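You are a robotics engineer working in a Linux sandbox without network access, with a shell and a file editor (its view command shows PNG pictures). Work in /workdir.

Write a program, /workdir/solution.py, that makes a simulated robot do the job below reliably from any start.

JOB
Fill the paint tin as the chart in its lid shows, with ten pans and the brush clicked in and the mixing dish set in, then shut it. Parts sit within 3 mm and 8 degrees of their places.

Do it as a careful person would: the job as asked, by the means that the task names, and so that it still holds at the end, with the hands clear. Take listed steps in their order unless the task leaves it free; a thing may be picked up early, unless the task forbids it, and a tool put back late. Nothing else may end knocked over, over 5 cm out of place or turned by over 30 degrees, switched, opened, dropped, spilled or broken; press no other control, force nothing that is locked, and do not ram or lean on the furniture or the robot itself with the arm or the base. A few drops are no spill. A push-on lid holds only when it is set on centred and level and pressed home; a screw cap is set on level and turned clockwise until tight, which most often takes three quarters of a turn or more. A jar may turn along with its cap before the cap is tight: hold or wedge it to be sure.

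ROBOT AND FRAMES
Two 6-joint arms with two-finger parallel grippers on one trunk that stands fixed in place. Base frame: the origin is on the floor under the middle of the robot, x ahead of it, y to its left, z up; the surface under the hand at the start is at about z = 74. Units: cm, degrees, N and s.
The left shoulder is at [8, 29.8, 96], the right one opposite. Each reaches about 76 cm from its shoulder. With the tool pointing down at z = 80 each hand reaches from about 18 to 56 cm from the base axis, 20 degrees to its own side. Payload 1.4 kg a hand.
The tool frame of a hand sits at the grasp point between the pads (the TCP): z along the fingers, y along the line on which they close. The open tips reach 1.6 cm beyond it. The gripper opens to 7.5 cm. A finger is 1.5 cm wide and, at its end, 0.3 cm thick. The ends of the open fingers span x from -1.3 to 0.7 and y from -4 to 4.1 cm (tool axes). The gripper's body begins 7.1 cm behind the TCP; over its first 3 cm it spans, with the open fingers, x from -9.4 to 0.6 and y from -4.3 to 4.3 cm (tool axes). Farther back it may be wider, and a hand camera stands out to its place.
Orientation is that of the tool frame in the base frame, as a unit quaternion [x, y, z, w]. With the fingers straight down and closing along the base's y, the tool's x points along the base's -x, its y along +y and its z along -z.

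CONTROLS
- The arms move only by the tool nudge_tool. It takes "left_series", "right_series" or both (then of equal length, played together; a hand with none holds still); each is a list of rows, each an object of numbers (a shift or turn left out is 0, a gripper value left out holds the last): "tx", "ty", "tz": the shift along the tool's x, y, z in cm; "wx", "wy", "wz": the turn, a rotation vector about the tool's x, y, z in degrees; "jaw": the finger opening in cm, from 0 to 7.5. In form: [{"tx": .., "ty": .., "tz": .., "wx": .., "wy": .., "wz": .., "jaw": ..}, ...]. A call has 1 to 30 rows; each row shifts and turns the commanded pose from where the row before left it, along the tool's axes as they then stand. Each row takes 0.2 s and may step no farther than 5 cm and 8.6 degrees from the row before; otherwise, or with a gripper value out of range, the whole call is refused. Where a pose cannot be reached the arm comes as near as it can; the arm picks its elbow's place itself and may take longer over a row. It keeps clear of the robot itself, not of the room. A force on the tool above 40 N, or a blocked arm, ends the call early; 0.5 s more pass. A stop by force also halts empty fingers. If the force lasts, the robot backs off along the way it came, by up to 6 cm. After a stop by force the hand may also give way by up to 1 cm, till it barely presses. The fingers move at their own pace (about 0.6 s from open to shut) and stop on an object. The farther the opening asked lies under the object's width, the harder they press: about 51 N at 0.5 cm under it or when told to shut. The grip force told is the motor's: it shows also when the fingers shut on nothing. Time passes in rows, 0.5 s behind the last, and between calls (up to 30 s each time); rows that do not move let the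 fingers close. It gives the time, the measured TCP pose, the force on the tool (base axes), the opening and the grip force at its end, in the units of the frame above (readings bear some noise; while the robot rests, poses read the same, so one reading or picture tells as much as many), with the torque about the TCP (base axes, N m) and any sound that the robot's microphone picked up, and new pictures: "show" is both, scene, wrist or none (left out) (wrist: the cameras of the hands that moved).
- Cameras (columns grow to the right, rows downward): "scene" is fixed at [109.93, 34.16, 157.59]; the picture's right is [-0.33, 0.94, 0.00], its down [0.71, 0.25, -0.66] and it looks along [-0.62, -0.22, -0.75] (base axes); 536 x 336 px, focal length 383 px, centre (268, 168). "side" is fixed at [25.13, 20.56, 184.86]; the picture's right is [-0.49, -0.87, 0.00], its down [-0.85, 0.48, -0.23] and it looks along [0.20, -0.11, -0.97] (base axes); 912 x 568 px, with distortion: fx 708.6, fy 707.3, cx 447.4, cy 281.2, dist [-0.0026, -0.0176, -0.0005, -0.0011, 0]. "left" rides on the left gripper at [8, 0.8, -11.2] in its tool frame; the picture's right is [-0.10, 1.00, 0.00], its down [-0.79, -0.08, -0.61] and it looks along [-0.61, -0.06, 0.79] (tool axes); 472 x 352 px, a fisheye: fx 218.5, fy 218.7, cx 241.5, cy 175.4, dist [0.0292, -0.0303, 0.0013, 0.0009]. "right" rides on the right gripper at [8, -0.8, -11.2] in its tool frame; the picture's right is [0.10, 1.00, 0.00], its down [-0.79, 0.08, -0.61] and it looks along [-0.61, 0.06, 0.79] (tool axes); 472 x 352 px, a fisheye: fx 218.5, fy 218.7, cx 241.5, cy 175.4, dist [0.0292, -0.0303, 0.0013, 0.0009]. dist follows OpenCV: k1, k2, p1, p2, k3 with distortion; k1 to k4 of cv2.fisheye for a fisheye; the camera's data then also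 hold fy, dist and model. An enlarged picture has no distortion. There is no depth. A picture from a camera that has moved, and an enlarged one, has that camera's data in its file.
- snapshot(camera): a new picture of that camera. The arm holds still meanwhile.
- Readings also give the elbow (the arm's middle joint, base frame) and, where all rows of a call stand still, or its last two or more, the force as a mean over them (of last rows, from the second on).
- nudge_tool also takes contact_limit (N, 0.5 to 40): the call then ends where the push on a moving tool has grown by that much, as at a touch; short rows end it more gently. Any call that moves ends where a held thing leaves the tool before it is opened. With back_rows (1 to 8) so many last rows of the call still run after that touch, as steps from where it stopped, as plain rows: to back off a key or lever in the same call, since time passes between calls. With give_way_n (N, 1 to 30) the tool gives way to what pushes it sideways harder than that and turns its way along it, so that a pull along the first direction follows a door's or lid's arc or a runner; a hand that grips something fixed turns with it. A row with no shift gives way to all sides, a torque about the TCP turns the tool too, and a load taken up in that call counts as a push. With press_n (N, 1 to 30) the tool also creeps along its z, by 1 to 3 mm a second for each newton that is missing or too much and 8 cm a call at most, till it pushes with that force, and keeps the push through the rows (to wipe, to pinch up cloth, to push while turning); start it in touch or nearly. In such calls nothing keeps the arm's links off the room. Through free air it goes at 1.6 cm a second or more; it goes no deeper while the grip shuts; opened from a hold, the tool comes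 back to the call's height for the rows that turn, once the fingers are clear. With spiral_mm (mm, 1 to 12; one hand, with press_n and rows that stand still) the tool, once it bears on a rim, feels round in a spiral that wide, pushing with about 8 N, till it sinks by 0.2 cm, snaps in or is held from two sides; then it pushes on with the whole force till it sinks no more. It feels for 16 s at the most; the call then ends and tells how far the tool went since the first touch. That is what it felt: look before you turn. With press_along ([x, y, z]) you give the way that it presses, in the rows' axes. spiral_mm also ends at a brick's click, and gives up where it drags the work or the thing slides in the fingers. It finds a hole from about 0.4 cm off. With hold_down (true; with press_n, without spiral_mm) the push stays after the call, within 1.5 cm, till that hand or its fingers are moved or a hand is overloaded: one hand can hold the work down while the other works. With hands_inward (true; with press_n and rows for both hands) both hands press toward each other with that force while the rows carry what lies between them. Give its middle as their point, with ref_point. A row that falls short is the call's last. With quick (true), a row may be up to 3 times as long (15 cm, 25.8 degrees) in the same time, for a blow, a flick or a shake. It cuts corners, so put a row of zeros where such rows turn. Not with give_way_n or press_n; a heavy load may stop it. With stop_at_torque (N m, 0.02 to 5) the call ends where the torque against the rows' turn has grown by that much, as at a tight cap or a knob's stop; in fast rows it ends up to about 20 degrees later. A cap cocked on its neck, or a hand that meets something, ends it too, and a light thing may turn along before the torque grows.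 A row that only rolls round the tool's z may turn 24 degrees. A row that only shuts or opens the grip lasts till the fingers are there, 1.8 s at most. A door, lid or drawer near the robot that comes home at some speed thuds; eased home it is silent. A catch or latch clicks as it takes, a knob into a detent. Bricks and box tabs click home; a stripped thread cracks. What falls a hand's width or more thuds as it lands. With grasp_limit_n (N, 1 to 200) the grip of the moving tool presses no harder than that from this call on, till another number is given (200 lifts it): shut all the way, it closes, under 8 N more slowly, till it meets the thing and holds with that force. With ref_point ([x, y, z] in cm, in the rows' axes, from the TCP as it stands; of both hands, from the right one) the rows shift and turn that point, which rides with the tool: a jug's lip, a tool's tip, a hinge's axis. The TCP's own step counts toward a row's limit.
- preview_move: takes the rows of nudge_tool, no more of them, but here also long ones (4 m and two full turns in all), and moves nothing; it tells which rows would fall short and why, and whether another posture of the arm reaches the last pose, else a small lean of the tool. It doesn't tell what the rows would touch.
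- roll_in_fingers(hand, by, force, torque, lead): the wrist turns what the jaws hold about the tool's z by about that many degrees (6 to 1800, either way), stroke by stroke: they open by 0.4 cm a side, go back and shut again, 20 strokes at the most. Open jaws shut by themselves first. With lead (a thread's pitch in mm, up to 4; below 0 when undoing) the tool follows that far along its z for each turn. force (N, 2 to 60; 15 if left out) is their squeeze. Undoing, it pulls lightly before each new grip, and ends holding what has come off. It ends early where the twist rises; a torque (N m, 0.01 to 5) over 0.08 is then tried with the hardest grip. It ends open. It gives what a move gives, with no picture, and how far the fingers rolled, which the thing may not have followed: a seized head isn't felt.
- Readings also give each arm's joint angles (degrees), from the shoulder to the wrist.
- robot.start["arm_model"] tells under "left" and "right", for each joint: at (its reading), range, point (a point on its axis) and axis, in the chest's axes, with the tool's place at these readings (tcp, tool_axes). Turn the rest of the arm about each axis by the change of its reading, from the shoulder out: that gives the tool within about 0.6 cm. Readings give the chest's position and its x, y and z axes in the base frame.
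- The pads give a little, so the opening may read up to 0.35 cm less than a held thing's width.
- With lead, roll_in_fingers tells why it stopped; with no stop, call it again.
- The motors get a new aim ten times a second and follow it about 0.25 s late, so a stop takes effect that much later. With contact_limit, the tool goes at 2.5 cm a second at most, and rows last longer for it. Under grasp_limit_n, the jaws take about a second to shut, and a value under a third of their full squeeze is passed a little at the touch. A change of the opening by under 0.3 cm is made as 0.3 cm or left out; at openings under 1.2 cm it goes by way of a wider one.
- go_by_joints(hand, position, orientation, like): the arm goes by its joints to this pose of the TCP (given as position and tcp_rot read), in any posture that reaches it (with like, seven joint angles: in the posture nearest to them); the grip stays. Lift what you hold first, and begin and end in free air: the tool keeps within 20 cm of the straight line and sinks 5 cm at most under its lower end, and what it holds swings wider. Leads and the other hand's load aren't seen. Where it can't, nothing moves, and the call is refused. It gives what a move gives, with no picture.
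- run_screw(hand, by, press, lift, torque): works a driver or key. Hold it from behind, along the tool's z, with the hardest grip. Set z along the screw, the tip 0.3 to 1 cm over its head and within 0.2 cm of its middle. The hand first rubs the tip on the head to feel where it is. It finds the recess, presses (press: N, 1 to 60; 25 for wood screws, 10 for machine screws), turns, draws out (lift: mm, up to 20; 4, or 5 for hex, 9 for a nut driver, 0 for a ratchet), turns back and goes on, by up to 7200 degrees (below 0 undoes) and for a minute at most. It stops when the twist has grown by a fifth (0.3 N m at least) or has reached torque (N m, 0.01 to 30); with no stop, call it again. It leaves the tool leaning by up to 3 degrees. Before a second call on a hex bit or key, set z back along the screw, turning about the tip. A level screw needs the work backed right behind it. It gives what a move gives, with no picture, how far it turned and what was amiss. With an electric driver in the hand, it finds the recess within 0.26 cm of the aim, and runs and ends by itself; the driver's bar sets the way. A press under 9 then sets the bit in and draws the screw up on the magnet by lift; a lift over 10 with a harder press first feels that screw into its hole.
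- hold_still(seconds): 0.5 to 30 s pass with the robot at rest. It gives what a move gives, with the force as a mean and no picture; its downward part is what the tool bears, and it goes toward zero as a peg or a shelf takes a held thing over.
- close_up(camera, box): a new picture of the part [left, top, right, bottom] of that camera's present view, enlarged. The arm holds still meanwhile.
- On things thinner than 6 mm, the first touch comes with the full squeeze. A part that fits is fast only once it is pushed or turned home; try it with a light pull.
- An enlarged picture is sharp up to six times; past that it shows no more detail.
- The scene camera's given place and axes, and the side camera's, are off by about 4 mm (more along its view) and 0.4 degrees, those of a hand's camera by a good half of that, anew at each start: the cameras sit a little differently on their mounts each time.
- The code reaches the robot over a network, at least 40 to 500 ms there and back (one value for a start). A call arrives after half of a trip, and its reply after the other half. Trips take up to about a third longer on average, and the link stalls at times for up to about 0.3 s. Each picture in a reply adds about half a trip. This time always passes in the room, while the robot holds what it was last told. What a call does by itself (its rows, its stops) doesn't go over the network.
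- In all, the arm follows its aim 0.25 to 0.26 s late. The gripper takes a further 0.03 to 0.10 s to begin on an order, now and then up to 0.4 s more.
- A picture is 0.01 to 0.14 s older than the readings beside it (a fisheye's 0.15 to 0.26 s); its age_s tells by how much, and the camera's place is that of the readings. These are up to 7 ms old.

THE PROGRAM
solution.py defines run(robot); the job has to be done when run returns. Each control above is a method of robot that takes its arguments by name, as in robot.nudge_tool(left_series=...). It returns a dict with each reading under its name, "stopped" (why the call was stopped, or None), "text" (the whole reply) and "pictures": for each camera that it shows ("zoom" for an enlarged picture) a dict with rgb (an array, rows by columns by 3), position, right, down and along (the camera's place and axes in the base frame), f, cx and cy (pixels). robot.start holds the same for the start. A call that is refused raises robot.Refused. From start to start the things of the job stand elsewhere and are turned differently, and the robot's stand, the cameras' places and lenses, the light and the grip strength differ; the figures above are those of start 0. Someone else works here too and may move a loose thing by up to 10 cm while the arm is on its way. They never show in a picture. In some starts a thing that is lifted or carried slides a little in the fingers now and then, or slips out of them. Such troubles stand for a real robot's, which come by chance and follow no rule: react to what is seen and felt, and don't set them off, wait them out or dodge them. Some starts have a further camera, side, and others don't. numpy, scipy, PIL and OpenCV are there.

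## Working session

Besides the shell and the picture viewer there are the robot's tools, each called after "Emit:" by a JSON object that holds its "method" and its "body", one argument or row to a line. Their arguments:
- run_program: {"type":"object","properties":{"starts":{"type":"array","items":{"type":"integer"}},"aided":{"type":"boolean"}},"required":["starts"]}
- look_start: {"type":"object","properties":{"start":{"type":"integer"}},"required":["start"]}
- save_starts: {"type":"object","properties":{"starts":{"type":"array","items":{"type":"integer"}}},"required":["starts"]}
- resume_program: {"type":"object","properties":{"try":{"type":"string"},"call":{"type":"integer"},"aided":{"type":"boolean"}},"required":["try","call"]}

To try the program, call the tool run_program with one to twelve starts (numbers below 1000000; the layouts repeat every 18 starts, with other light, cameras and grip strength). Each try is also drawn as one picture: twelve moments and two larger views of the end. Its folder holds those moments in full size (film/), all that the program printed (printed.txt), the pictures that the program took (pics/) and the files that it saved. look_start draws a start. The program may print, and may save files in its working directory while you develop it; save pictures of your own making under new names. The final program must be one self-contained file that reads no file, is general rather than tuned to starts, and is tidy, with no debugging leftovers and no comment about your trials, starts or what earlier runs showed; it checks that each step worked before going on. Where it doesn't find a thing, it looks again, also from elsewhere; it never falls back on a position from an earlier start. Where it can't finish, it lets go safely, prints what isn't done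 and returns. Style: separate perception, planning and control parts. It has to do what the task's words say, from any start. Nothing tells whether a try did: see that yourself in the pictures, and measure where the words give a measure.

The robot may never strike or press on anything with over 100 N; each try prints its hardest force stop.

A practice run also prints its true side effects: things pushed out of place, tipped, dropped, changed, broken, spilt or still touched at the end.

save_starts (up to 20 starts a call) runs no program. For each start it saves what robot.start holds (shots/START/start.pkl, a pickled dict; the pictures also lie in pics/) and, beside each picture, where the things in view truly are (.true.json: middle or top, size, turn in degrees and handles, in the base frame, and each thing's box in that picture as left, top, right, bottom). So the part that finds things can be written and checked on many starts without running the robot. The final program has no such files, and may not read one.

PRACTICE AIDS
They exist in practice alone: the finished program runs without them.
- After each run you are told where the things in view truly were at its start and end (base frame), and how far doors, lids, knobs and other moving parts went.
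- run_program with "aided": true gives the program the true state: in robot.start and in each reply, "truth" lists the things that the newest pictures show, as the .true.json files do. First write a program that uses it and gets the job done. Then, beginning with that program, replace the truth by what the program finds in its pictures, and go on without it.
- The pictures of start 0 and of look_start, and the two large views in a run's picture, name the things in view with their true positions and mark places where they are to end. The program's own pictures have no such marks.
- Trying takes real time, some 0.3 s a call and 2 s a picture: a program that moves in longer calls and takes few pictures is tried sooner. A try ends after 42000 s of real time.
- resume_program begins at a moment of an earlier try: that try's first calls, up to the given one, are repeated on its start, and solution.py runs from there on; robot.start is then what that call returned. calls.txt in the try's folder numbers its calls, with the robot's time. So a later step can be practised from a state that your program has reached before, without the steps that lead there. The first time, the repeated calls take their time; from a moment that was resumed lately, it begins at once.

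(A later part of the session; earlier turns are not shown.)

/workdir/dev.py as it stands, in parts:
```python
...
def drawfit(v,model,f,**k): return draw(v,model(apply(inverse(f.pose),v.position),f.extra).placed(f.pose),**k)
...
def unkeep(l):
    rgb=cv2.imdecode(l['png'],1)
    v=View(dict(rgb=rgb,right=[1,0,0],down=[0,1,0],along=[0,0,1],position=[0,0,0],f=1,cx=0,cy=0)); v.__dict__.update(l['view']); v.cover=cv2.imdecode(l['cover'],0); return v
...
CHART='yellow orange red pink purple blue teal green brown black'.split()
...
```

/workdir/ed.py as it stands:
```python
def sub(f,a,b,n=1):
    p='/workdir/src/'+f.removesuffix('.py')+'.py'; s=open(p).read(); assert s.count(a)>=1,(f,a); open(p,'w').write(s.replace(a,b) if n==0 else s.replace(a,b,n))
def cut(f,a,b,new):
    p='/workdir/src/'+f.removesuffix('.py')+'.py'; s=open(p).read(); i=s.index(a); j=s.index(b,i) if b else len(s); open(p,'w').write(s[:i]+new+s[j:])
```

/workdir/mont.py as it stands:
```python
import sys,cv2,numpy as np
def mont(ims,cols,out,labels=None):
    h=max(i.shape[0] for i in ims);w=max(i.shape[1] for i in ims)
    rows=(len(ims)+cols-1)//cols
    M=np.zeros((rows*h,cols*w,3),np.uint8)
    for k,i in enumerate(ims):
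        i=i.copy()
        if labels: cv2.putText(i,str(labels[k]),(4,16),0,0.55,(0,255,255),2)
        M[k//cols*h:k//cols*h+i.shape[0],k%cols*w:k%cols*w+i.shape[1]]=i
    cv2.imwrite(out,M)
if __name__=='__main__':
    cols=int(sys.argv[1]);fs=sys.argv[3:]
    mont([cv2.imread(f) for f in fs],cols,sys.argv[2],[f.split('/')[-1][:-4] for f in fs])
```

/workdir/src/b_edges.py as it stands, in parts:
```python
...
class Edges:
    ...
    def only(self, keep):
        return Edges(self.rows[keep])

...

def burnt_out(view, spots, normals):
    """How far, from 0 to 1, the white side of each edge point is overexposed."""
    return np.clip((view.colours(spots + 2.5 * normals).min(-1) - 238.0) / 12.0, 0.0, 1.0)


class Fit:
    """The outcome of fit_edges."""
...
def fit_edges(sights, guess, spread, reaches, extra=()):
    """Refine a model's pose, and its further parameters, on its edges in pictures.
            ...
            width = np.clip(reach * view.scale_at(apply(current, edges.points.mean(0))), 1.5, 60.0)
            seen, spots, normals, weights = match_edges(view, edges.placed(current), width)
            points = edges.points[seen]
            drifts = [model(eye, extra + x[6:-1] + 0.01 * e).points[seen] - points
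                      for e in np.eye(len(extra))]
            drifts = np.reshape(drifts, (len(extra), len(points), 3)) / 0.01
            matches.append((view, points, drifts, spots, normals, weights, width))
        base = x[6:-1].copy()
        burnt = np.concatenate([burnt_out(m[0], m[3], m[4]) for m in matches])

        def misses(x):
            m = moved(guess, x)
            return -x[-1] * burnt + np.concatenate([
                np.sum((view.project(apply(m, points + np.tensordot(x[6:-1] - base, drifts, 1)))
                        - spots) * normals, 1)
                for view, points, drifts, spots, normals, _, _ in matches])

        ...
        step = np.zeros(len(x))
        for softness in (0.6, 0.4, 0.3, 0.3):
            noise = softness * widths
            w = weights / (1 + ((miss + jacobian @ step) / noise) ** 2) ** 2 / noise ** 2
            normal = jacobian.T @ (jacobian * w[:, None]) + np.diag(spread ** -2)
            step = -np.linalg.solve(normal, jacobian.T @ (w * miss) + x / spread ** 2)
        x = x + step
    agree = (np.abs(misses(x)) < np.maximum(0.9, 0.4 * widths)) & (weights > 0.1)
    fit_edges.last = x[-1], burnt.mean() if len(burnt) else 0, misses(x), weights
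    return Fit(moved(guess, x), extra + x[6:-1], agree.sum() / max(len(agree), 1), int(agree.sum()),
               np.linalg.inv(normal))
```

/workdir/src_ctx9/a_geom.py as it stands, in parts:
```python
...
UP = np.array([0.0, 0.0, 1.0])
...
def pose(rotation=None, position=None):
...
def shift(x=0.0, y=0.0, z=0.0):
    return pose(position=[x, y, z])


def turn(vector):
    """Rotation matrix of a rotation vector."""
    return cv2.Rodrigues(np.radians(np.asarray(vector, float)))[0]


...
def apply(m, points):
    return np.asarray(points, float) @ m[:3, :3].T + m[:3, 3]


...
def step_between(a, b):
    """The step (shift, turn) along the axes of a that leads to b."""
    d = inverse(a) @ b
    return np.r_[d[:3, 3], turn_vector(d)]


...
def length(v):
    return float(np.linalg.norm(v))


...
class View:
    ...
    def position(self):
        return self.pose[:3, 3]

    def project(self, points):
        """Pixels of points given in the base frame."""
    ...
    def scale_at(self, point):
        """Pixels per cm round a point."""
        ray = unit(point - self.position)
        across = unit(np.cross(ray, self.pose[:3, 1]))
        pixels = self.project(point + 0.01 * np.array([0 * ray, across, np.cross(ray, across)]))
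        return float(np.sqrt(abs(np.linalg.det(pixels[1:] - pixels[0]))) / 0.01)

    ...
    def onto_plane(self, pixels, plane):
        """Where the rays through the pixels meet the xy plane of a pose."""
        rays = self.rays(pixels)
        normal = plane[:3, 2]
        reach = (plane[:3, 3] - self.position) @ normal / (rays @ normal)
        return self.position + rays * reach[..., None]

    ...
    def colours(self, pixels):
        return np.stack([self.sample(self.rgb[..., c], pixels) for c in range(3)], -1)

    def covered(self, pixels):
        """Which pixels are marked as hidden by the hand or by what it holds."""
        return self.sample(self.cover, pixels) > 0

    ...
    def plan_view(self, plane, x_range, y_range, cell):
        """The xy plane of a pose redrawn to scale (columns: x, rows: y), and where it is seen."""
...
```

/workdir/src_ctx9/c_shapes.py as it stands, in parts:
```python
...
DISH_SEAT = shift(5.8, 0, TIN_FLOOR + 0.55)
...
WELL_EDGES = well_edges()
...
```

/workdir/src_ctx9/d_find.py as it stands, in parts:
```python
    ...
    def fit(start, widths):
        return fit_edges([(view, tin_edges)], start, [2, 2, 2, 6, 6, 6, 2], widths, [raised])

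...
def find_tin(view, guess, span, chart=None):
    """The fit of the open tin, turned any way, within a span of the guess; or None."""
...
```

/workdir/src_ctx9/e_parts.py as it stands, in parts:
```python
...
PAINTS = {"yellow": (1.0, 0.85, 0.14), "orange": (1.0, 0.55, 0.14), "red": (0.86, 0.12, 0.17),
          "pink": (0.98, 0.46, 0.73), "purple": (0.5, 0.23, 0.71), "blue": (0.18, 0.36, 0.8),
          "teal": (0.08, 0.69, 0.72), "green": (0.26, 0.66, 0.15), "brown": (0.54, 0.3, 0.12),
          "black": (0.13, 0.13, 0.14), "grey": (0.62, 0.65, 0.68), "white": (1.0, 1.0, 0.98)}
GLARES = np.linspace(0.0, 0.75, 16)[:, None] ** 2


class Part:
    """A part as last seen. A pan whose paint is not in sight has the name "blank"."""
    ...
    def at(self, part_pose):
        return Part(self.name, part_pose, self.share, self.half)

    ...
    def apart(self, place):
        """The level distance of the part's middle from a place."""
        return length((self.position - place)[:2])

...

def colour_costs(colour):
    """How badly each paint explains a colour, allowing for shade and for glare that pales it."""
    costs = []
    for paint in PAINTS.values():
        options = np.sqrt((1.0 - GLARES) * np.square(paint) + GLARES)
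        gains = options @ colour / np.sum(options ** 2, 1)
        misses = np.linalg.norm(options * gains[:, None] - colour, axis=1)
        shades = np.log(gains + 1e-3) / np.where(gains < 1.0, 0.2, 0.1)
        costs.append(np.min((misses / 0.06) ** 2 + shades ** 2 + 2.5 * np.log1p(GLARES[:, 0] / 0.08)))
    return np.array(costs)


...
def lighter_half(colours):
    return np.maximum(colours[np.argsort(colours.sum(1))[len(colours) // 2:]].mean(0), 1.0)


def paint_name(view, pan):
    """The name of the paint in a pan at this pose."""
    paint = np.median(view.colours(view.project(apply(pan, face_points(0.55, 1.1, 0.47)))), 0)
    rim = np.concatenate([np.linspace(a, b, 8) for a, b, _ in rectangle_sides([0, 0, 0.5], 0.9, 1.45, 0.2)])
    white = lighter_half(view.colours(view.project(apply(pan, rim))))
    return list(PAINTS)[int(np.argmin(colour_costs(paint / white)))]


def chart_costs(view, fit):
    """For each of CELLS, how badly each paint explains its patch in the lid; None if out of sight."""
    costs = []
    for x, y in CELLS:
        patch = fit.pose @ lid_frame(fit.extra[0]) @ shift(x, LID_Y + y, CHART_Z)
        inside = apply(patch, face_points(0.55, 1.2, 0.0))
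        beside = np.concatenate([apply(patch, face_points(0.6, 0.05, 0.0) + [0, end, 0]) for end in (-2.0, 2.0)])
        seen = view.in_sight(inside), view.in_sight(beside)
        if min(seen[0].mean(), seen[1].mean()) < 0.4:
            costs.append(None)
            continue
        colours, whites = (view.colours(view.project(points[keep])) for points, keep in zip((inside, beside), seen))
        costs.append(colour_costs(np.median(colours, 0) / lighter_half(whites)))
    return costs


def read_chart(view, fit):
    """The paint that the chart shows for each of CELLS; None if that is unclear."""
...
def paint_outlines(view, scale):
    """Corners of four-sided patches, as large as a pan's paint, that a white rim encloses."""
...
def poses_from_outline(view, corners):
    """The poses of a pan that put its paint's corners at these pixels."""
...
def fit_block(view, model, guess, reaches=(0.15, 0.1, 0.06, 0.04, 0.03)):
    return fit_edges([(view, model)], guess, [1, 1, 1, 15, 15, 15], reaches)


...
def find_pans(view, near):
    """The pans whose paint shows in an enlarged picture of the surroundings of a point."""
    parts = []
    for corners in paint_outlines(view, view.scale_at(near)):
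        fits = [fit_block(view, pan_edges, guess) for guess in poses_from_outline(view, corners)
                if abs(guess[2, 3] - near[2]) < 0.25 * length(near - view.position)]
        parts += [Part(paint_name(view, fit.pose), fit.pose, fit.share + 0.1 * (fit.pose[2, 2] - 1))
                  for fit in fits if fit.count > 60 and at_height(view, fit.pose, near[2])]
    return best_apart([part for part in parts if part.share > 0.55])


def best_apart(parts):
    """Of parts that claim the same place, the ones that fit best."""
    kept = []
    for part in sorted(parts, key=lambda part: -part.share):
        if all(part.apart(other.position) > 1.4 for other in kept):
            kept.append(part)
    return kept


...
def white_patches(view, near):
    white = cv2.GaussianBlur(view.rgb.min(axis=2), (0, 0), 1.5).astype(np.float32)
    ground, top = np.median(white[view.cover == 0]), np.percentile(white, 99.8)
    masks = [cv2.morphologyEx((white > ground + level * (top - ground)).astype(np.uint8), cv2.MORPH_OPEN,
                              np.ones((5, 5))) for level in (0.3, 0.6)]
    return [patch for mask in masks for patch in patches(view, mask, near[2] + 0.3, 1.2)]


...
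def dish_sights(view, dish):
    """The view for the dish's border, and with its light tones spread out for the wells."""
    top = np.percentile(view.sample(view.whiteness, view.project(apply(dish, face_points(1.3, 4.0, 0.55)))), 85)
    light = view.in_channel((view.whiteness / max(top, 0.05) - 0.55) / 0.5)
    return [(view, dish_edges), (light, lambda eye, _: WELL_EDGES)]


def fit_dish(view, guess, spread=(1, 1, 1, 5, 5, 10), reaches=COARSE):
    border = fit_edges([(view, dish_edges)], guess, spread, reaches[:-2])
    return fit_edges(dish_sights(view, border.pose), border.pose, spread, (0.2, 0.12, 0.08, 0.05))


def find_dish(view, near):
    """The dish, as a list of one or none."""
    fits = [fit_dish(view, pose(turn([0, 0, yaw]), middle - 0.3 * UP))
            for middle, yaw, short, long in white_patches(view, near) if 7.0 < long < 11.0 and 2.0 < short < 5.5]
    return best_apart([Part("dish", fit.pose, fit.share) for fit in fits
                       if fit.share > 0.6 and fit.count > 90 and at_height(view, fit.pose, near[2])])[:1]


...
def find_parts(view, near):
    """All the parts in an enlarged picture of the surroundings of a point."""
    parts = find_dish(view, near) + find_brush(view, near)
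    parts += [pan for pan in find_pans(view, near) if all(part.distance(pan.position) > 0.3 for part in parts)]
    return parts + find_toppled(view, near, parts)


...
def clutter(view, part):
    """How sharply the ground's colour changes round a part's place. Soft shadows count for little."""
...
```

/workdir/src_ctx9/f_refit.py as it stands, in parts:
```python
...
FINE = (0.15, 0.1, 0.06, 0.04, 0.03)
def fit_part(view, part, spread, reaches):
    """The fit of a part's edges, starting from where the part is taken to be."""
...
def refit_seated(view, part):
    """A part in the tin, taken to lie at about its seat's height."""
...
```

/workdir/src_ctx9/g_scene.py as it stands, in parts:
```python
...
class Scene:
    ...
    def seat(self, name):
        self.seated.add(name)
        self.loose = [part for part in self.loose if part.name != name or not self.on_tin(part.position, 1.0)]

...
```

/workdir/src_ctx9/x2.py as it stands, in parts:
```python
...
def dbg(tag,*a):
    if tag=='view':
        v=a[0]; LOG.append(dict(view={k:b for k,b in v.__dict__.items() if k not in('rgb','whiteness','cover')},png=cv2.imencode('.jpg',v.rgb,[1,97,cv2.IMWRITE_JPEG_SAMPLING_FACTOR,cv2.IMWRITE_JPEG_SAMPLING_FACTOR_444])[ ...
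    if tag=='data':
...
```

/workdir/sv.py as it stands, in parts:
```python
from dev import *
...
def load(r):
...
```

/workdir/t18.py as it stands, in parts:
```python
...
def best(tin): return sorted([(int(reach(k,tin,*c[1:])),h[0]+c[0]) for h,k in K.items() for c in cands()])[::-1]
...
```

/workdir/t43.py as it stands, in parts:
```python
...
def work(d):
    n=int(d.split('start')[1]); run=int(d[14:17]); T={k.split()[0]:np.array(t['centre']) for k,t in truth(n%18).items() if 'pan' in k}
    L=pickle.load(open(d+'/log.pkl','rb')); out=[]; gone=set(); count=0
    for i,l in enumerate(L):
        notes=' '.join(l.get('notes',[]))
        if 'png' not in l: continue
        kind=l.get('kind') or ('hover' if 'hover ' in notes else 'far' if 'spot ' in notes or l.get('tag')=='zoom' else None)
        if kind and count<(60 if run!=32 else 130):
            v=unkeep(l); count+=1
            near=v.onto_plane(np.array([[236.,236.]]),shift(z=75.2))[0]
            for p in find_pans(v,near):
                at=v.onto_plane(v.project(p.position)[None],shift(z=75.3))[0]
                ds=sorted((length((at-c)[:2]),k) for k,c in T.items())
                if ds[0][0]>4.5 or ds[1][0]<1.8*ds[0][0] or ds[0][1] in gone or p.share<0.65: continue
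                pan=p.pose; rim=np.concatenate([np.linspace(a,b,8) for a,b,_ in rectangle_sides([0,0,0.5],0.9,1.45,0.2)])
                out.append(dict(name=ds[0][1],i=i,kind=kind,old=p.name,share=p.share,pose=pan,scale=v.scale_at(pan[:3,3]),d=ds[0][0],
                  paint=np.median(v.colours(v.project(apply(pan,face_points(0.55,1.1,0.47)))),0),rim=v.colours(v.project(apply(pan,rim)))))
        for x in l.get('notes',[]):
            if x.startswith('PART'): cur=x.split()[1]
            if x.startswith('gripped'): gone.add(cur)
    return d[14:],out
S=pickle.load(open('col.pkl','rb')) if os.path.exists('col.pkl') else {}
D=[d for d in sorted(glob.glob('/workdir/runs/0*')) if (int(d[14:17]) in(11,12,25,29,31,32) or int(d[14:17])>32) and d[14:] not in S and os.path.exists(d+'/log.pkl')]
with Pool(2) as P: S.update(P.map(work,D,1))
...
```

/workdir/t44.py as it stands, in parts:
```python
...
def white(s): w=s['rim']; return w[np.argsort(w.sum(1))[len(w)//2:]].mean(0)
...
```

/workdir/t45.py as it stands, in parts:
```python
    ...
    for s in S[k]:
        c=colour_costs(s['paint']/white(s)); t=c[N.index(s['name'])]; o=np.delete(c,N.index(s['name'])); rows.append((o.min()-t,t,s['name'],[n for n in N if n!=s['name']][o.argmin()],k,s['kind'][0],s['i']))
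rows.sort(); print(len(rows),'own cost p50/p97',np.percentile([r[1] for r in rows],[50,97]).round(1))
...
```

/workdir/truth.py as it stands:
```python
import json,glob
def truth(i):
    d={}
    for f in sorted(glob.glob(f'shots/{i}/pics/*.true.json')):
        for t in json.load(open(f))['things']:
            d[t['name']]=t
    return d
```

View /workdir/v/m.png

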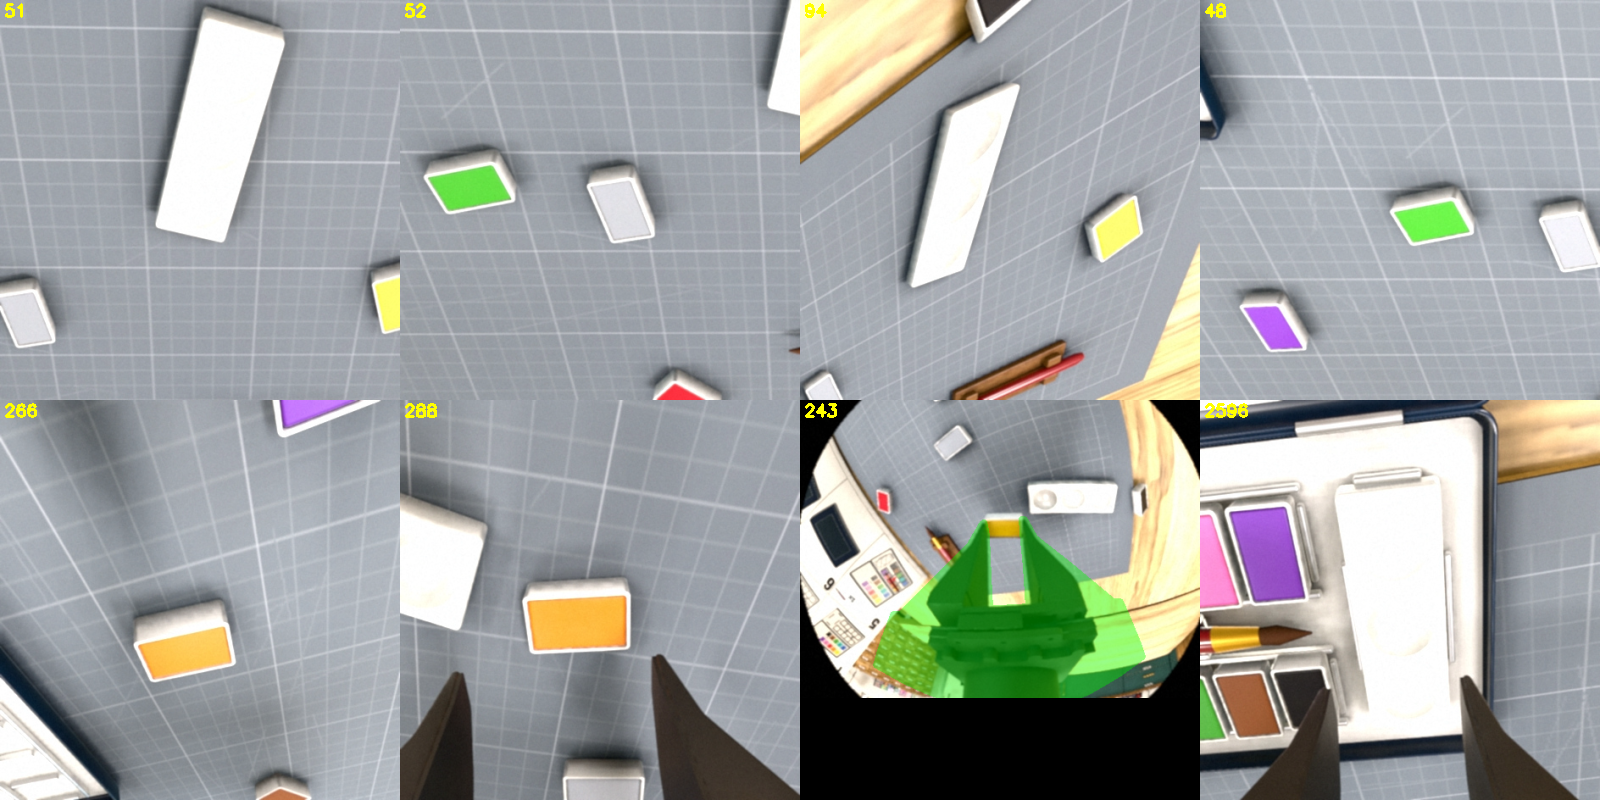

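```bash
cd /workdir && cat > t61.py <<'EOF'
from dev import *
import dev
from sv import load
L=load('040_7'); ims=[]
def near_of(v): return v.onto_plane(np.array([[236.,236.]]),shift(z=75.2))[0]
for i in (48,52,266,288):
    v=unkeep(L[i]); near=near_of(v)
    cs=paint_outlines(v,v.scale_at(near)); c=min(cs,key=lambda c:length(c.mean(0)-236))
    for s in (0.001,0.5,1.5):
        dev.SPILL_SPREAD=s; best=None
        for g in poses_from_outline(v,c):
            f=fit_block(v,pan_edges,g); b=fit_edges.last[0]
            if g[2,2]>0.8 and (best is None or f.share>best[0].share): best=f,b,g
        f,b,g=best
        print(i,'scale %.0f'%v.scale_at(near),s,'share %.2f count %d spill %.2f z %.2f guess z %.2f up %.2f'%(f.share,f.count,b,f.pose[2,3],g[2,3],f.pose[2,2]))
    S=8; im=drawfit(v,pan_edges,f,S=S,rad=30); x,y=((v.project(f.pose[:3,3])+.5)*S).astype(int); h=int(2.2*v.scale_at(near)*S)
    ims.append(cv2.resize(im[y-h:y+h,x-h:x+h,::-1],(450,450),interpolation=cv2.INTER_AREA))
    x,y=v.project(f.pose[:3,3]).astype(int); print(v.rgb[y-int(1.8*v.scale_at(near)):y,x].min(1)); print(v.rgb[y,x])
mont(ims,4,'v/m.png',list('abcd'))
EOF
python3 t61.py
```

```text
48 scale 30 0.001 share 0.44 count 61 spill 0.00 z 71.40 guess z 70.41 up 0.99
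48 scale 30 0.5 share 0.50 count 70 spill -1.24 z 70.98 guess z 70.41 up 1.00
48 scale 30 1.5 share 0.49 count 69 spill -1.40 z 70.91 guess z 70.41 up 1.00
[166 163 163 162 160 160 159 157 156 154 150 149 150 145 137 119 105  96  89  81  76  74  85  97 104 109 120 127 137 148 159 173 182 193 205 215 233 254 254 247 233 153 102  96  85  82  80  76  75
  76  79  78  77]
[112 248  76]
52 scale 30 0.001 share 0.44 count 62 spill 0.00 z 71.60 guess z 70.92 up 0.99
52 scale 30 0.5 share 0.60 count 84 spill 0.80 z 71.39 guess z 70.92 up 0.99
52 scale 30 1.5 share 0.60 count 84 spill 0.94 z 71.47 guess z 70.92 up 0.98
[143 142 140 139 139 137 136 135 130 125 118 105  92  85  80  74  71  71  73  84 100 109 116 124 125 133 144 152 159 168 179 187 191 200 221 247 249 243 197 116  93  83  75  70  69  69  68  72  72
  70  72  69  67  71]
[101 226  70]
266 scale 43 0.001 share 0.69 count 90 spill 0.00 z 75.09 guess z 74.78 up 0.99
266 scale 43 0.5 share 0.91 count 118 spill 0.83 z 75.14 guess z 74.78 up 1.00
266 scale 43 1.5 share 0.91 count 118 spill 0.88 z 75.14 guess z 74.78 up 1.00
[162 164 162 163 164 161 160 159 152 148 148 147 147 143 138 136 137 134 127 122 117 114 116 117 114 112 112 108 101  99  99  97  94  91  83  76  80 102 119 127 133 140 148 157 162 166 174 186 190
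 194 204 210 210 214 221 228 234 239 246 249 253 254 255 255 254 255 253 251 242 214 141 110 105  99  97  96  96]
[255 206  96]
288 scale 41 0.001 share 0.73 count 95 spill 0.00 z 75.26 guess z 74.85 up 1.00
288 scale 41 0.5 share 0.92 count 119 spill 0.61 z 75.35 guess z 74.85 up 1.00
288 scale 41 1.5 share 0.92 count 119 spill 0.64 z 75.35 guess z 74.85 up 1.00
[131 133 135 139 140 139 136 133 130 126 127 128 126 129 130 130 129 124 124 123 119 118 119 117 115 113 110 110 108 102  99  98 108 130 144 148 159 167 173 183 191 195 206 220 228 234 246 251 254
 254 251 253 251 241 195 114  90  78  69  64  63  61  63  58  58  59  60  61  62  62  62  63  62  61]
[254 185  58]
```

View /workdir/v/m.png

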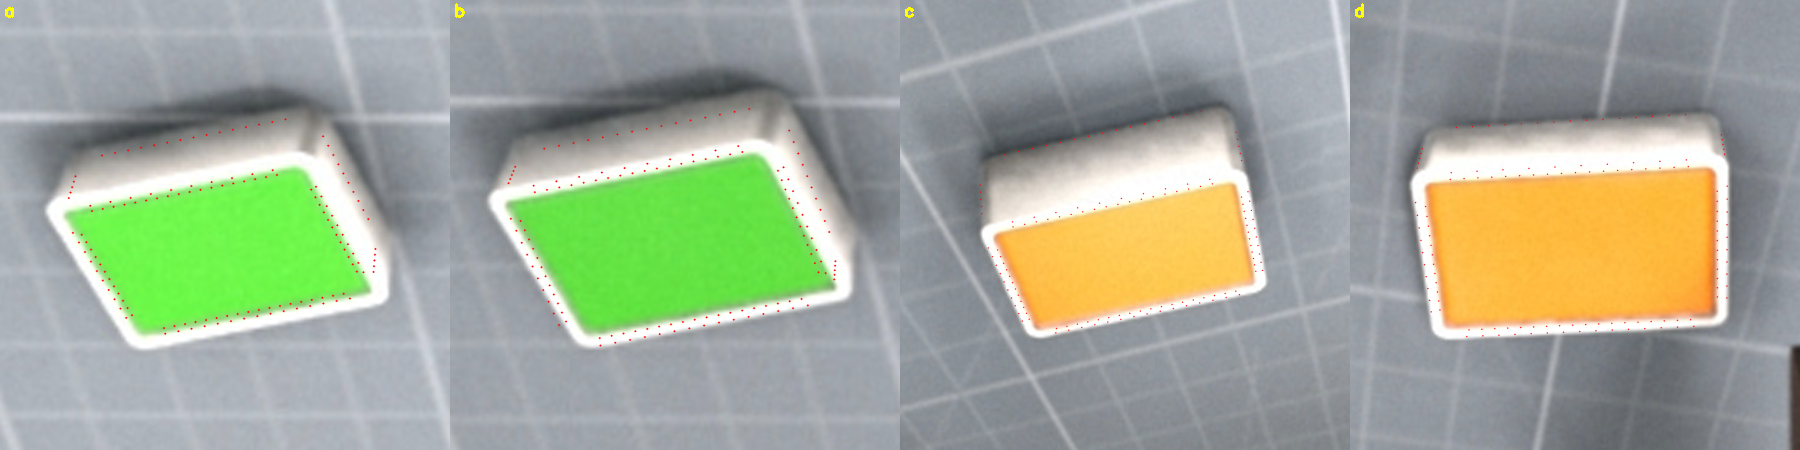

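```bash
cd /workdir && cat > t62.py <<'EOF'
from dev import *
from sv import load
L=load('040_7')
for i,p in ((243,[54.93,37.2,75.2]),(244,[48.75,21.61,75.2])):
    v=unkeep(L[i]); part=Part('red',pose(position=p))
    x, y, _ = part.half + [1.8, 1.3, 0.0]
    image, seen = v.plan_view(part.pose, (-x, x), (-y, y), 0.15)
    print(v.project(p),seen.mean(),clutter(v,part),v.position,v.pose[:3,2])
EOF
python3 t62.py; grep -h clutter runs/0[34]*/dbg.txt | awk '{print ($3=="inf")?"inf":"ok"}' | sort | uniq -c; grep -c 'clutter inf' runs/0[34]*/dbg.txt | grep -v ':0'
```

```text
[238.899 139.548] 0.8115220483641536 1.3190855979919434 [49.735 27.906 91.371] [ 0.294  0.607 -0.738]
[243.488 141.99 ] 0.7745376955903271 1.4733057022094727 [38.453 24.156 91.695] [ 0.645 -0.14  -0.751]
     35 inf
     75 ok
runs/039_start1/dbg.txt:7
runs/039_start8/dbg.txt:8
runs/040_start7/dbg.txt:16
runs/040_start9/dbg.txt:4
```

```bash
cd /workdir && cat > t63.py <<'EOF'
import glob,re
for d in sorted(glob.glob('runs/03[129]_*')+glob.glob('runs/04*')):
    try: L=[re.sub(r'^\S+ ','',l).strip() for l in open(d+'/dbg.txt') if l.strip()]
    except: continue
    last=None;n=0
    for l in L:
        if l.startswith('seated'): last=l;n=0
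        if l.startswith('press 6'): n+=1
        if l.startswith('DONE'):
            if n or l.split()[2]=='False': print(d[5:],last[7:],n,l.split()[2:])
            n=0
EOF
python3 t63.py
```

```text
032_start1 blue (1.00 [ 0.05 -0.01  0.06  0.94  0.7  -0.44]) 1 ['True', 'True']
032_start1 teal (0.97 [ 0.1   0.02  0.11 -0.01  0.32 -1.7 ]) 1 ['True', 'True']
032_start1 green (1.00 [ 0.04 -0.04  0.06  0.93  0.59 -0.76]) 1 ['True', 'True']
032_start1 orange (1.00 [ 0.    0.04  0.08  0.2   0.48 -0.51]) 1 ['True', 'True']
032_start3 red (0.90 [ 0.03  0.05  0.09 -0.33 -1.51 -0.38]) 1 ['True', 'True']
032_start3 black (0.88 [-0.01  0.02  0.09 -0.59 -0.62 -0.63]) 1 ['True', 'True']
032_start3 brown (0.93 [ 0.    0.    0.1   0.5   0.48 -1.63]) 1 ['True', 'True']
032_start4 red (0.96 [-0.12 -0.03  0.08  0.16  0.65  0.14]) 1 ['True', 'True']
032_start4 brown (0.80 [-0.41  0.01  0.08 -0.1   9.84 -1.47]) 2 ['True', 'True']
032_start4 blue (0.80 [-0.23  0.    0.08 -0.65  9.12 -0.08]) 3 ['True', 'False']
032_start5 purple (0.98 [ 0.09 -0.03  0.1   0.79 -0.22  1.45]) 1 ['True', 'True']
032_start5 black (0.85 [-0.12  0.02  0.08  0.57  1.09  0.29]) 1 ['True', 'True']
039_start1 yellow (0.98 [ 0.04  0.02  0.1  -0.22  0.31 -1.2 ]) 1 ['True', 'True']
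039_start1 orange (1.00 [0.02 0.02 0.08 0.63 0.55 0.94]) 1 ['True', 'True']
039_start1 red (1.00 [ 0.02  0.02  0.09  0.2   0.19 -0.64]) 1 ['True', 'True']
039_start1 green (1.00 [0.03 0.02 0.07 0.31 1.1  1.22]) 1 ['True', 'True']
039_start8 orange (0.82 [ 0.05  0.07  0.09  1.08 -0.16  1.14]) 1 ['True', 'True']
039_start8 green (0.80 [-0.04 -0.04  0.08  0.03  1.05 -0.64]) 1 ['True', 'True']
040_start10 blue (0.85 [-0.02 -0.11  0.09  1.6   0.09 -1.34]) 1 ['True', 'True']
040_start10 teal (1.00 [ 0.14 -0.02  0.08 -0.2  -0.61  0.07]) 1 ['True', 'True']
040_start10 green (0.78 [ 0.48  0.01  0.08  3.   -1.51 -0.18]) 0 ['False', 'True']
040_start11 brush (0.98 [ 0.02  0.06  0.07  1.47 -0.   -0.02]) 1 ['True', 'True']
040_start7 yellow (1.00 [ 0.06 -0.01  0.1   0.68 -1.27  0.19]) 1 ['True', 'True']
040_start7 green (0.68 [ 0.25  0.18  0.08  3.52 -2.46  3.97]) 3 ['True', 'False']
040_start7 green (1.00 [ 0.01  0.25  0.07  6.81 -1.67  0.26]) 3 ['True', 'True']
040_start7 black (0.72 [ 0.08  0.19  0.08  3.09 -3.59  2.93]) 3 ['True', 'False']
040_start7 dish None 0 ['False', 'False']
040_start9 brush (0.86 [ 0.05 -0.33  0.09  0.21 -0.   -0.23]) 2 ['True', 'True']
044_start0 yellow (0.90 [ 0.11  0.01  0.11 -0.67  0.   -2.19]) 3 ['True', 'False']
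044_start0 orange (0.67 [  0.98   0.06   0.08  -0.62 -13.53   1.42]) 0 ['False', 'False']
044_start0 red None 0 ['False', 'False']
044_start0 pink None 0 ['False', 'False']
```

```bash
cd /workdir && cat > e1.py <<'EOF'
from ed import *
sub('b_edges','''    fit_edges.last = x[-1], burnt.mean() if len(burnt) else 0, misses(x), weights
''','')
sub('b_edges','''def burnt_out(view, spots, normals):
    """How far, from 0 to 1, the white side of each edge point is overexposed."""
    return np.clip((view.colours(spots + 2.5 * normals).min(-1) - 238.0) / 12.0, 0.0, 1.0)


''','')
sub('b_edges','''burnt_out(m[0], m[3], m[4])''','''m[0].burnt(m[3] + 2.5 * m[4])''')
sub('a_geom','''    def covered(self, pixels):''','''    def burnt(self, pixels):
        """How surely, from 0 to 1, the given pixels are overexposed."""
        return np.clip((self.colours(pixels).min(-1) - 238.0) / 12.0, 0.0, 1.0)

    def covered(self, pixels):''')
# colours
sub('e_parts','''def colour_costs(colour):
    """How badly each paint explains a colour, allowing for shade and for glare that pales it."""
    costs = []
    for paint in PAINTS.values():
        options = np.sqrt((1.0 - GLARES) * np.square(paint) + GLARES)
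        gains = options @ colour / np.sum(options ** 2, 1)
        misses = np.linalg.norm(options * gains[:, None] - colour, axis=1)
        shades = np.log(gains + 1e-3) / np.where(gains < 1.0, 0.2, 0.1)
        costs.append(np.min((misses / 0.06) ** 2 + shades ** 2 + 2.5 * np.log1p(GLARES[:, 0] / 0.08)))
    return np.array(costs)
''','''def colour_costs(colour, white):
    """How badly each paint explains a colour beside a white, allowing for shade, glare and overexposure."""
    excess = np.interp(white.min(), (238.0, 252.0), (0.0, 1.0))
    costs = []
    for paint in PAINTS.values():
        options = np.sqrt((1.0 - GLARES) * np.square(paint) + GLARES)[:, None] * np.exp(GAINS)[:, None]
        misses = np.linalg.norm(np.minimum(options, 255.0 / white) - colour / white, axis=-1)
        shades = np.where(GAINS < 0.0, GAINS / 0.2, np.maximum(GAINS - 0.25 * excess, 0.0) / 0.1)
        costs.append(np.min((misses / 0.06) ** 2 + shades ** 2 + 2.5 * np.log1p(GLARES / 0.08)))
    return np.array(costs)
''')
sub('e_parts','''GLARES = np.linspace(0.0, 0.75, 16)[:, None] ** 2
''','''GLARES = np.linspace(0.0, 0.75, 16)[:, None] ** 2
GAINS = np.linspace(-1.2, 0.6, 61)
''')
sub('e_parts','colour_costs(paint / white)','colour_costs(paint, white)')
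sub('e_parts','colour_costs(np.median(colours, 0) / lighter_half(whites))','colour_costs(np.median(colours, 0), lighter_half(whites))')
sub('e_parts','''        fits = [fit_block(view, pan_edges, guess) for guess in poses_from_outline(view, corners)
                if abs(guess[2, 3] - near[2]) < 0.25 * length(near - view.position)]
''','''        guesses = [guess for guess in poses_from_outline(view, corners)
                   if abs(guess[2, 3] - near[2]) < 0.25 * length(near - view.position)]
        guesses += [pose(position=0.08 * (view.position - guess[:3, 3])) @ guess for guess in guesses]
        fits = [fit_block(view, pan_edges, guess) for guess in guesses]
''')
EOF
python3 e1.py; cat t44.py | head -20; sed -i "s/colour_costs(s\['paint'\]\/white(s))/colour_costs(s['paint'],white(s))/" t45.py; python3 t43.py 2>&1 | tail -20; python3 t45.py
```

```text
from dev import *
S=pickle.load(open('col.pkl','rb'))
def white(s): w=s['rim']; return w[np.argsort(w.sum(1))[len(w)//2:]].mean(0)
if __name__=='__main__':
  for k in ('032_start1','033_start1'):
    print(k,*['%s:%s %s/%s;'%(s['name'][:4],s['kind'][0]+str(s['i']),s['paint'].astype(int),white(s).astype(int)) for s in S[k] if s['name'] in('yellow','orange','red','brown','black','grey','pink','white')])
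  for n in PAINTS:
    R=np.array([s['paint']/white(s) for k in S for s in S[k] if s['name']==n and not k.endswith('start1')])
    if len(R): print(n,len(R),'med',np.median(R,0).round(2),'p3',np.percentile(R,3,0).round(2),'p97',np.percentile(R,97,0).round(2))
    return list(map(*args))
  File "/workdir/t43.py", line 24, in work
    if x.startswith('gripped'): gone.add(cur)
                                         ^^^
UnboundLocalError: cannot access local variable 'cur' where it is not associated with a value
"""

The above exception was the direct cause of the following exception:

Traceback (most recent call last):
  File "/workdir/t43.py", line 28, in <module>
    with Pool(2) as P: S.update(P.map(work,D,1))
                                ~~~~~^^^^^^^^^^
UnboundLocalError: cannot access local variable 'cur' where it is not associated with a value
569 own cost p50/p97 [0.8 3.9]
-47.6 49.4 white~blue 029_start8 f11
-15.6 16.2 yellow~grey 029_start15 h76
-4.2 4.8 grey~white 032_start1 f51
-3.6 4.7 grey~white 032_start1 f143
-2.5 4.1 black~grey 032_start1 f50
-0.8 3.2 black~grey 012_start34 f8
0.1 3.1 black~grey 012_start34 f7
0.2 3.8 brown~orange 032_start1 f164
0.3 2.1 grey~white 011_start26 f1
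0.6 1.9 grey~white 011_start22 f7
0.6 1.9 grey~white 011_start22 f1
0.9 1.6 grey~white 033_start1 f14
1.0 3.9 brown~orange 032_start1 f28
1.1 1.6 grey~white 011_start26 f8
hover black [0.07 0.1  0.12 0.2 ]
hover grey [0.51 0.62 0.64 0.65]
far black [0.11 0.25 0.34 0.55]
far grey [0.61 0.65 0.76 0.87]
```

```bash
cd /workdir && sed -i 's/out=\[\]; gone=set(); count=0/out=[]; gone=set(); count=0; cur=None/; s/ or int(d\[14:17\])>32)/ or 32<int(d[14:17])!=44)/' t43.py && time python3 t43.py 2>&1 | tail -20; python3 t45.py
```

```text
51 952
029_start15 22 1 yellow>grey:h76
029_start8 26 1 white>blue:f11
032_start1 27 10 orange>brown:f24 yellow>white:f25 black>grey:f50 grey>white:f51 yellow>white:f51 yellow>white:f66 yellow>white:f135
036_start1 15 3 grey>white:f20 brown>orange:f25 black>grey:f47
036_start8 11 1 white>blue:f14
037_start1 15 2 black>grey:f45 grey>white:f47
037_start8 41 1 white>blue:f16
038_start26 12 2 white>blue:f14 white>blue:f82
038_start8 12 1 white>blue:f15
039_start1 16 2 black>grey:f47 grey>white:f48
039_start8 24 1 white>blue:f15
952 own cost p50/p97 [0.8 4.7]
-61.7 63.5 white~blue 038_start26 f82
-61.4 63.3 white~blue 038_start26 f14
-48.0 50.1 white~blue 036_start8 f14
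-47.6 49.4 white~blue 029_start8 f11
-47.4 49.5 white~blue 038_start8 f15
-46.9 48.9 white~blue 037_start8 f16
-46.9 48.9 white~blue 039_start8 f15
-15.6 16.2 yellow~grey 029_start15 h76
-4.8 5.2 grey~white 036_start1 f20
-4.2 5.0 grey~white 037_start1 f47
-4.2 5.0 grey~white 039_start1 f48
-4.2 4.8 grey~white 032_start1 f51
-3.6 4.7 grey~white 032_start1 f143
-2.6 4.1 black~grey 036_start1 f47
hover black [0.06 0.1  0.25 0.27]
hover grey [0.51 0.62 0.64 0.65]
far black [0.11 0.25 0.36 0.56]
far grey [0.61 0.66 0.76 0.95]
real	0m43.193s
user	1m24.052s
sys	0m0.749s
```

```bash
cd /workdir && cat > t64.py <<'EOF'
from t44 import *
from sv import load
N=list(PAINTS)
for s in S['040_start7']:
    c=colour_costs(s['paint'],white(s)); t=c[N.index(s['name'])]; o=np.delete(c,N.index(s['name']))
    if o.min()-t<12: print(s['name'],s['i'],s['paint'],white(s).round(),round(t,1),round(o.min(),1),[n for n in N if n!=s['name']][o.argmin()],round(s['share'],2))
L=load('040_7')
def near_of(v): return v.onto_plane(np.array([[236.,236.]]),shift(z=75.2))[0]
for i in (48,49,51,52,53,54,57,58,61,77,79,92,94,266,275,288):
    v=unkeep(L[i]); ps=find_parts(v,near_of(v))
    print(i,*['%s %.2f z%.1f;'%(p.name,p.share,p.position[2]) for p in ps])
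for i in (3,5,7,9,11,13,15,17):
    v=unkeep(L[i]); f=find_tin(v,shift(44,7,74.8),8.0); print(i,f and (round(f.share,2),f.count,read_chart(v,f)==CHART,max(c[N.index(n)] for c,n in zip(chart_costs(v,f),CHART) if c is not None).round(1)))
EOF
python3 t64.py; cat t50.py | head -20
```

```text
yellow 47 [254.114 254.518 119.627] [254. 254. 251.] 2.3 7.2 orange 0.84
yellow 54 [254.499 254.229 120.723] [255. 255. 253.] 2.3 6.6 orange 0.88
pink 58 [254.069 189.764 254.38 ] [254. 254. 255.] 2.4 5.6 purple 0.89
brown 59 [205.947 125.1    80.781] [254. 254. 251.] 2.2 3.5 orange 0.72
brown 60 [205.878 124.656  79.86 ] [254. 254. 252.] 1.9 3.4 orange 0.72
yellow 61 [254.567 254.417 118.995] [254. 254. 250.] 2.4 7.9 orange 0.68
brown 67 [141.     81.     41.562] [249. 248. 246.] 0.3 7.8 orange 0.81
yellow 88 [254.854 254.486 112.546] [254. 255. 251.] 2.1 7.8 orange 0.83
orange 92 [254.221 196.367  83.528] [254. 254. 251.] 1.4 3.4 yellow 0.81
yellow 94 [254.194 254.    116.118] [254. 255. 248.] 2.4 9.2 orange 0.69
pink 95 [254.762 184.596 254.298] [254. 253. 254.] 2.1 6.1 purple 0.89
yellow 97 [254.116 254.24  123.83 ] [254. 255. 249.] 2.7 8.5 orange 0.68
orange 106 [230.398 126.956  56.106] [233. 213. 200.] 1.5 12.6 yellow 0.96
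48 green 0.84 z74.1; purple 0.79 z73.6; blank 0.92 z74.9;
49 purple 0.66 z73.4;
51 blank 0.90 z74.7;
52 green 0.91 z74.3; green 0.60 z71.4; blank 0.94 z75.3; blank 0.90 z74.7;
53 red 0.81 z73.5;
54 brush 0.81 z74.2; yellow 0.88 z74.5;
57 blank 0.90 z75.2;
58 pink 0.89 z74.2; blank 0.97 z74.7; blank 0.90 z74.7;
61 yellow 0.68 z75.3; yellow 0.59 z73.8;
77 green 0.83 z74.1; purple 0.77 z73.4; blank 0.94 z75.0;
79 blank 0.92 z74.6;
92 orange 0.81 z74.3;
94 dish 0.61 z75.1; yellow 0.69 z75.0; blank 1.00 z75.9;
266 orange 0.91 z75.1;
275 orange 0.92 z75.0;
288 orange 0.92 z75.4; blank 0.72 z75.6;
3 (np.float64(1.0), 352, True, np.float64(3.4))
5 (np.float64(1.0), 409, True, np.float64(3.9))
7 (np.float64(1.0), 382, True, np.float64(3.6))
9 (np.float64(1.0), 412, True, np.float64(2.4))
11 (np.float64(1.0), 380, True, np.float64(4.3))
13 (np.float64(0.99), 407, False, np.float64(7.9))
15 (np.float64(1.0), 373, True, np.float64(3.6))
17 (np.float64(1.0), 403, True, np.float64(2.5))
from dev import *
N=list(PAINTS)
def rep(tag,view,fit):
    c=chart_costs(view,fit)
    if any(x is None for x in c): print(tag,'partly'); return False
    c=np.array(c); own=np.array([c[i,N.index(n)] for i,n in enumerate(CHART)])
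    best=own.sum(); m=[]
    for i,n in enumerate(CHART):
        d=c.copy(); d[i,N.index(n)]=1e3; a,b=linear_sum_assignment(d); m.append((d[a,b].sum()-best,n,N[b[i]]))
    print(tag,'max own %.1f'%own.max(),CHART[own.argmax()],'margin %.1f %s~%s'%min(m)); return True
for s,L,T in survey_logs():
    T={t['name']:t for t in T} if isinstance(T,list) else T
    t=T['paint tin']; g=pose(turn([0,0,t['yaw']]),np.array(t['centre'])-[0,0,.6])
    for l in L:
        v=unkeep(l)
        if l.get('tag')=='survey' and v.in_sight(apply(g,[[0,12,0],[0,0,0]])).all():
            f=find_tin(v,g,5.0,None)
            if f is not None and rep(s,v,f): break
for d in sorted(glob.glob('runs/0[23]*/log.pkl')):
    try: L=pickle.load(open(d,'rb'))[:8]
```

```bash
cd /workdir && cat > e1.py <<'EOF'
from ed import *
sub('e_parts','''        if all(part.apart(other.position) > 1.4 for other in kept):''','''        if all(part.apart(other.position) > (4.0 if part.name == other.name != "blank" else 1.4) for other in kept):''')
sub('e_parts','''    """The view for the dish's border, and with its light tones spread out for the wells."""''',
'''    """The view for the dish's border, and with its light tones spread out for the wells that show."""''')
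sub('e_parts','''    return [(view, dish_edges), (light, lambda eye, _: WELL_EDGES)]''',
'''    shown = view.burnt(view.project(apply(dish, WELL_EDGES.points))) < 0.7
    return [(view, dish_edges)] + [(light, lambda eye, _: WELL_EDGES.only(shown))] * (shown.sum() > 8)''')
sub('e_parts','''if fit.share > 0.6 and fit.count > 90 and at_height''','''if fit.share > 0.6 and fit.count > 75 and at_height''')
EOF
python3 e1.py; cat > t65.py <<'EOF'
from dev import *
from sv import load
L=load('040_7')
def near_of(v): return v.onto_plane(np.array([[236.,236.]]),shift(z=75.2))[0]
for i in (51,79,94,294):
    v=unkeep(L[i]); near=near_of(v)
    print(i,[(round(f.share,2),f.count,f.pose[:3,3].round(1)) for f in [fit_dish(v, pose(turn([0, 0, yaw]), middle - 0.3 * UP)) for middle, yaw, short, long in white_patches(v, near) if 7.0 < long < 11.0 and 2.0 < short < 5.5]])
for i in range(2578,2597): print(i,L[i]['notes'][:3])
v=unkeep(L[2595]); f=find_tin(v,shift(44,7,74.8),8.0,CHART); print(f.share,f.extra)
v=unkeep(L[2596]); seat=f.pose@DISH_SEAT; p=Part('dish',seat@shift(z=0.08))
for st in (shift(),):
    for r in (FINE,(0.5,0.35,0.25)+FINE):
        g=fit_part(v,p.at(p.pose@st),[0.5,0.5,0.02,2,2,4],r); print(g.share,g.count,step_between(seat,g.pose))
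print(refit_seated(v,p))
im=drawfit(v,dish_edges,g,S=2,rad=20)
cv2.imwrite('v/m.png',np.hstack([im[:,:,::-1],cv2.resize(np.clip((v.rgb.astype(int)-190)*4,0,255).astype(np.uint8),None,fx=2,fy=2)[:,:,::-1]]))
EOF
python3 t65.py
```

```text
Traceback (most recent call last):
  File "/workdir/t65.py", line 7, in <module>
    print(i,[(round(f.share,2),f.count,f.pose[:3,3].round(1)) for f in [fit_dish(v, pose(turn([0, 0, yaw]), middle - 0.3 * UP)) for middle, yaw, short, long in white_patches(v, near) if 7.0 < long < 11.0 and 2.0 < short < 5.5]])
                                                                        ~~~~~~~~^^^^^^^^^^^^^^^^^^^^^^^^^^^^^^^^^^^^^^^^^^^^^^^
  File "/workdir/src/e_parts.py", line 222, in fit_dish
    return fit_edges(dish_sights(view, border.pose), border.pose, spread, (0.2, 0.12, 0.08, 0.05))
                     ~~~~~~~~~~~^^^^^^^^^^^^^^^^^^^
  File "/workdir/src/e_parts.py", line 217, in dish_sights
    return [(view, dish_edges)] + [(light, lambda eye, _: WELL_EDGES.only(shown))] * (shown.sum() > 8)
                                  ~~~~~~~~~~~~~~~~~~~~~~~~~~~~~~~~~~~~~~~~~~~~~~~~~^~~~~~~~~~~~~~~~~~~
TypeError: can't multiply sequence by non-int of type 'numpy.bool'
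```

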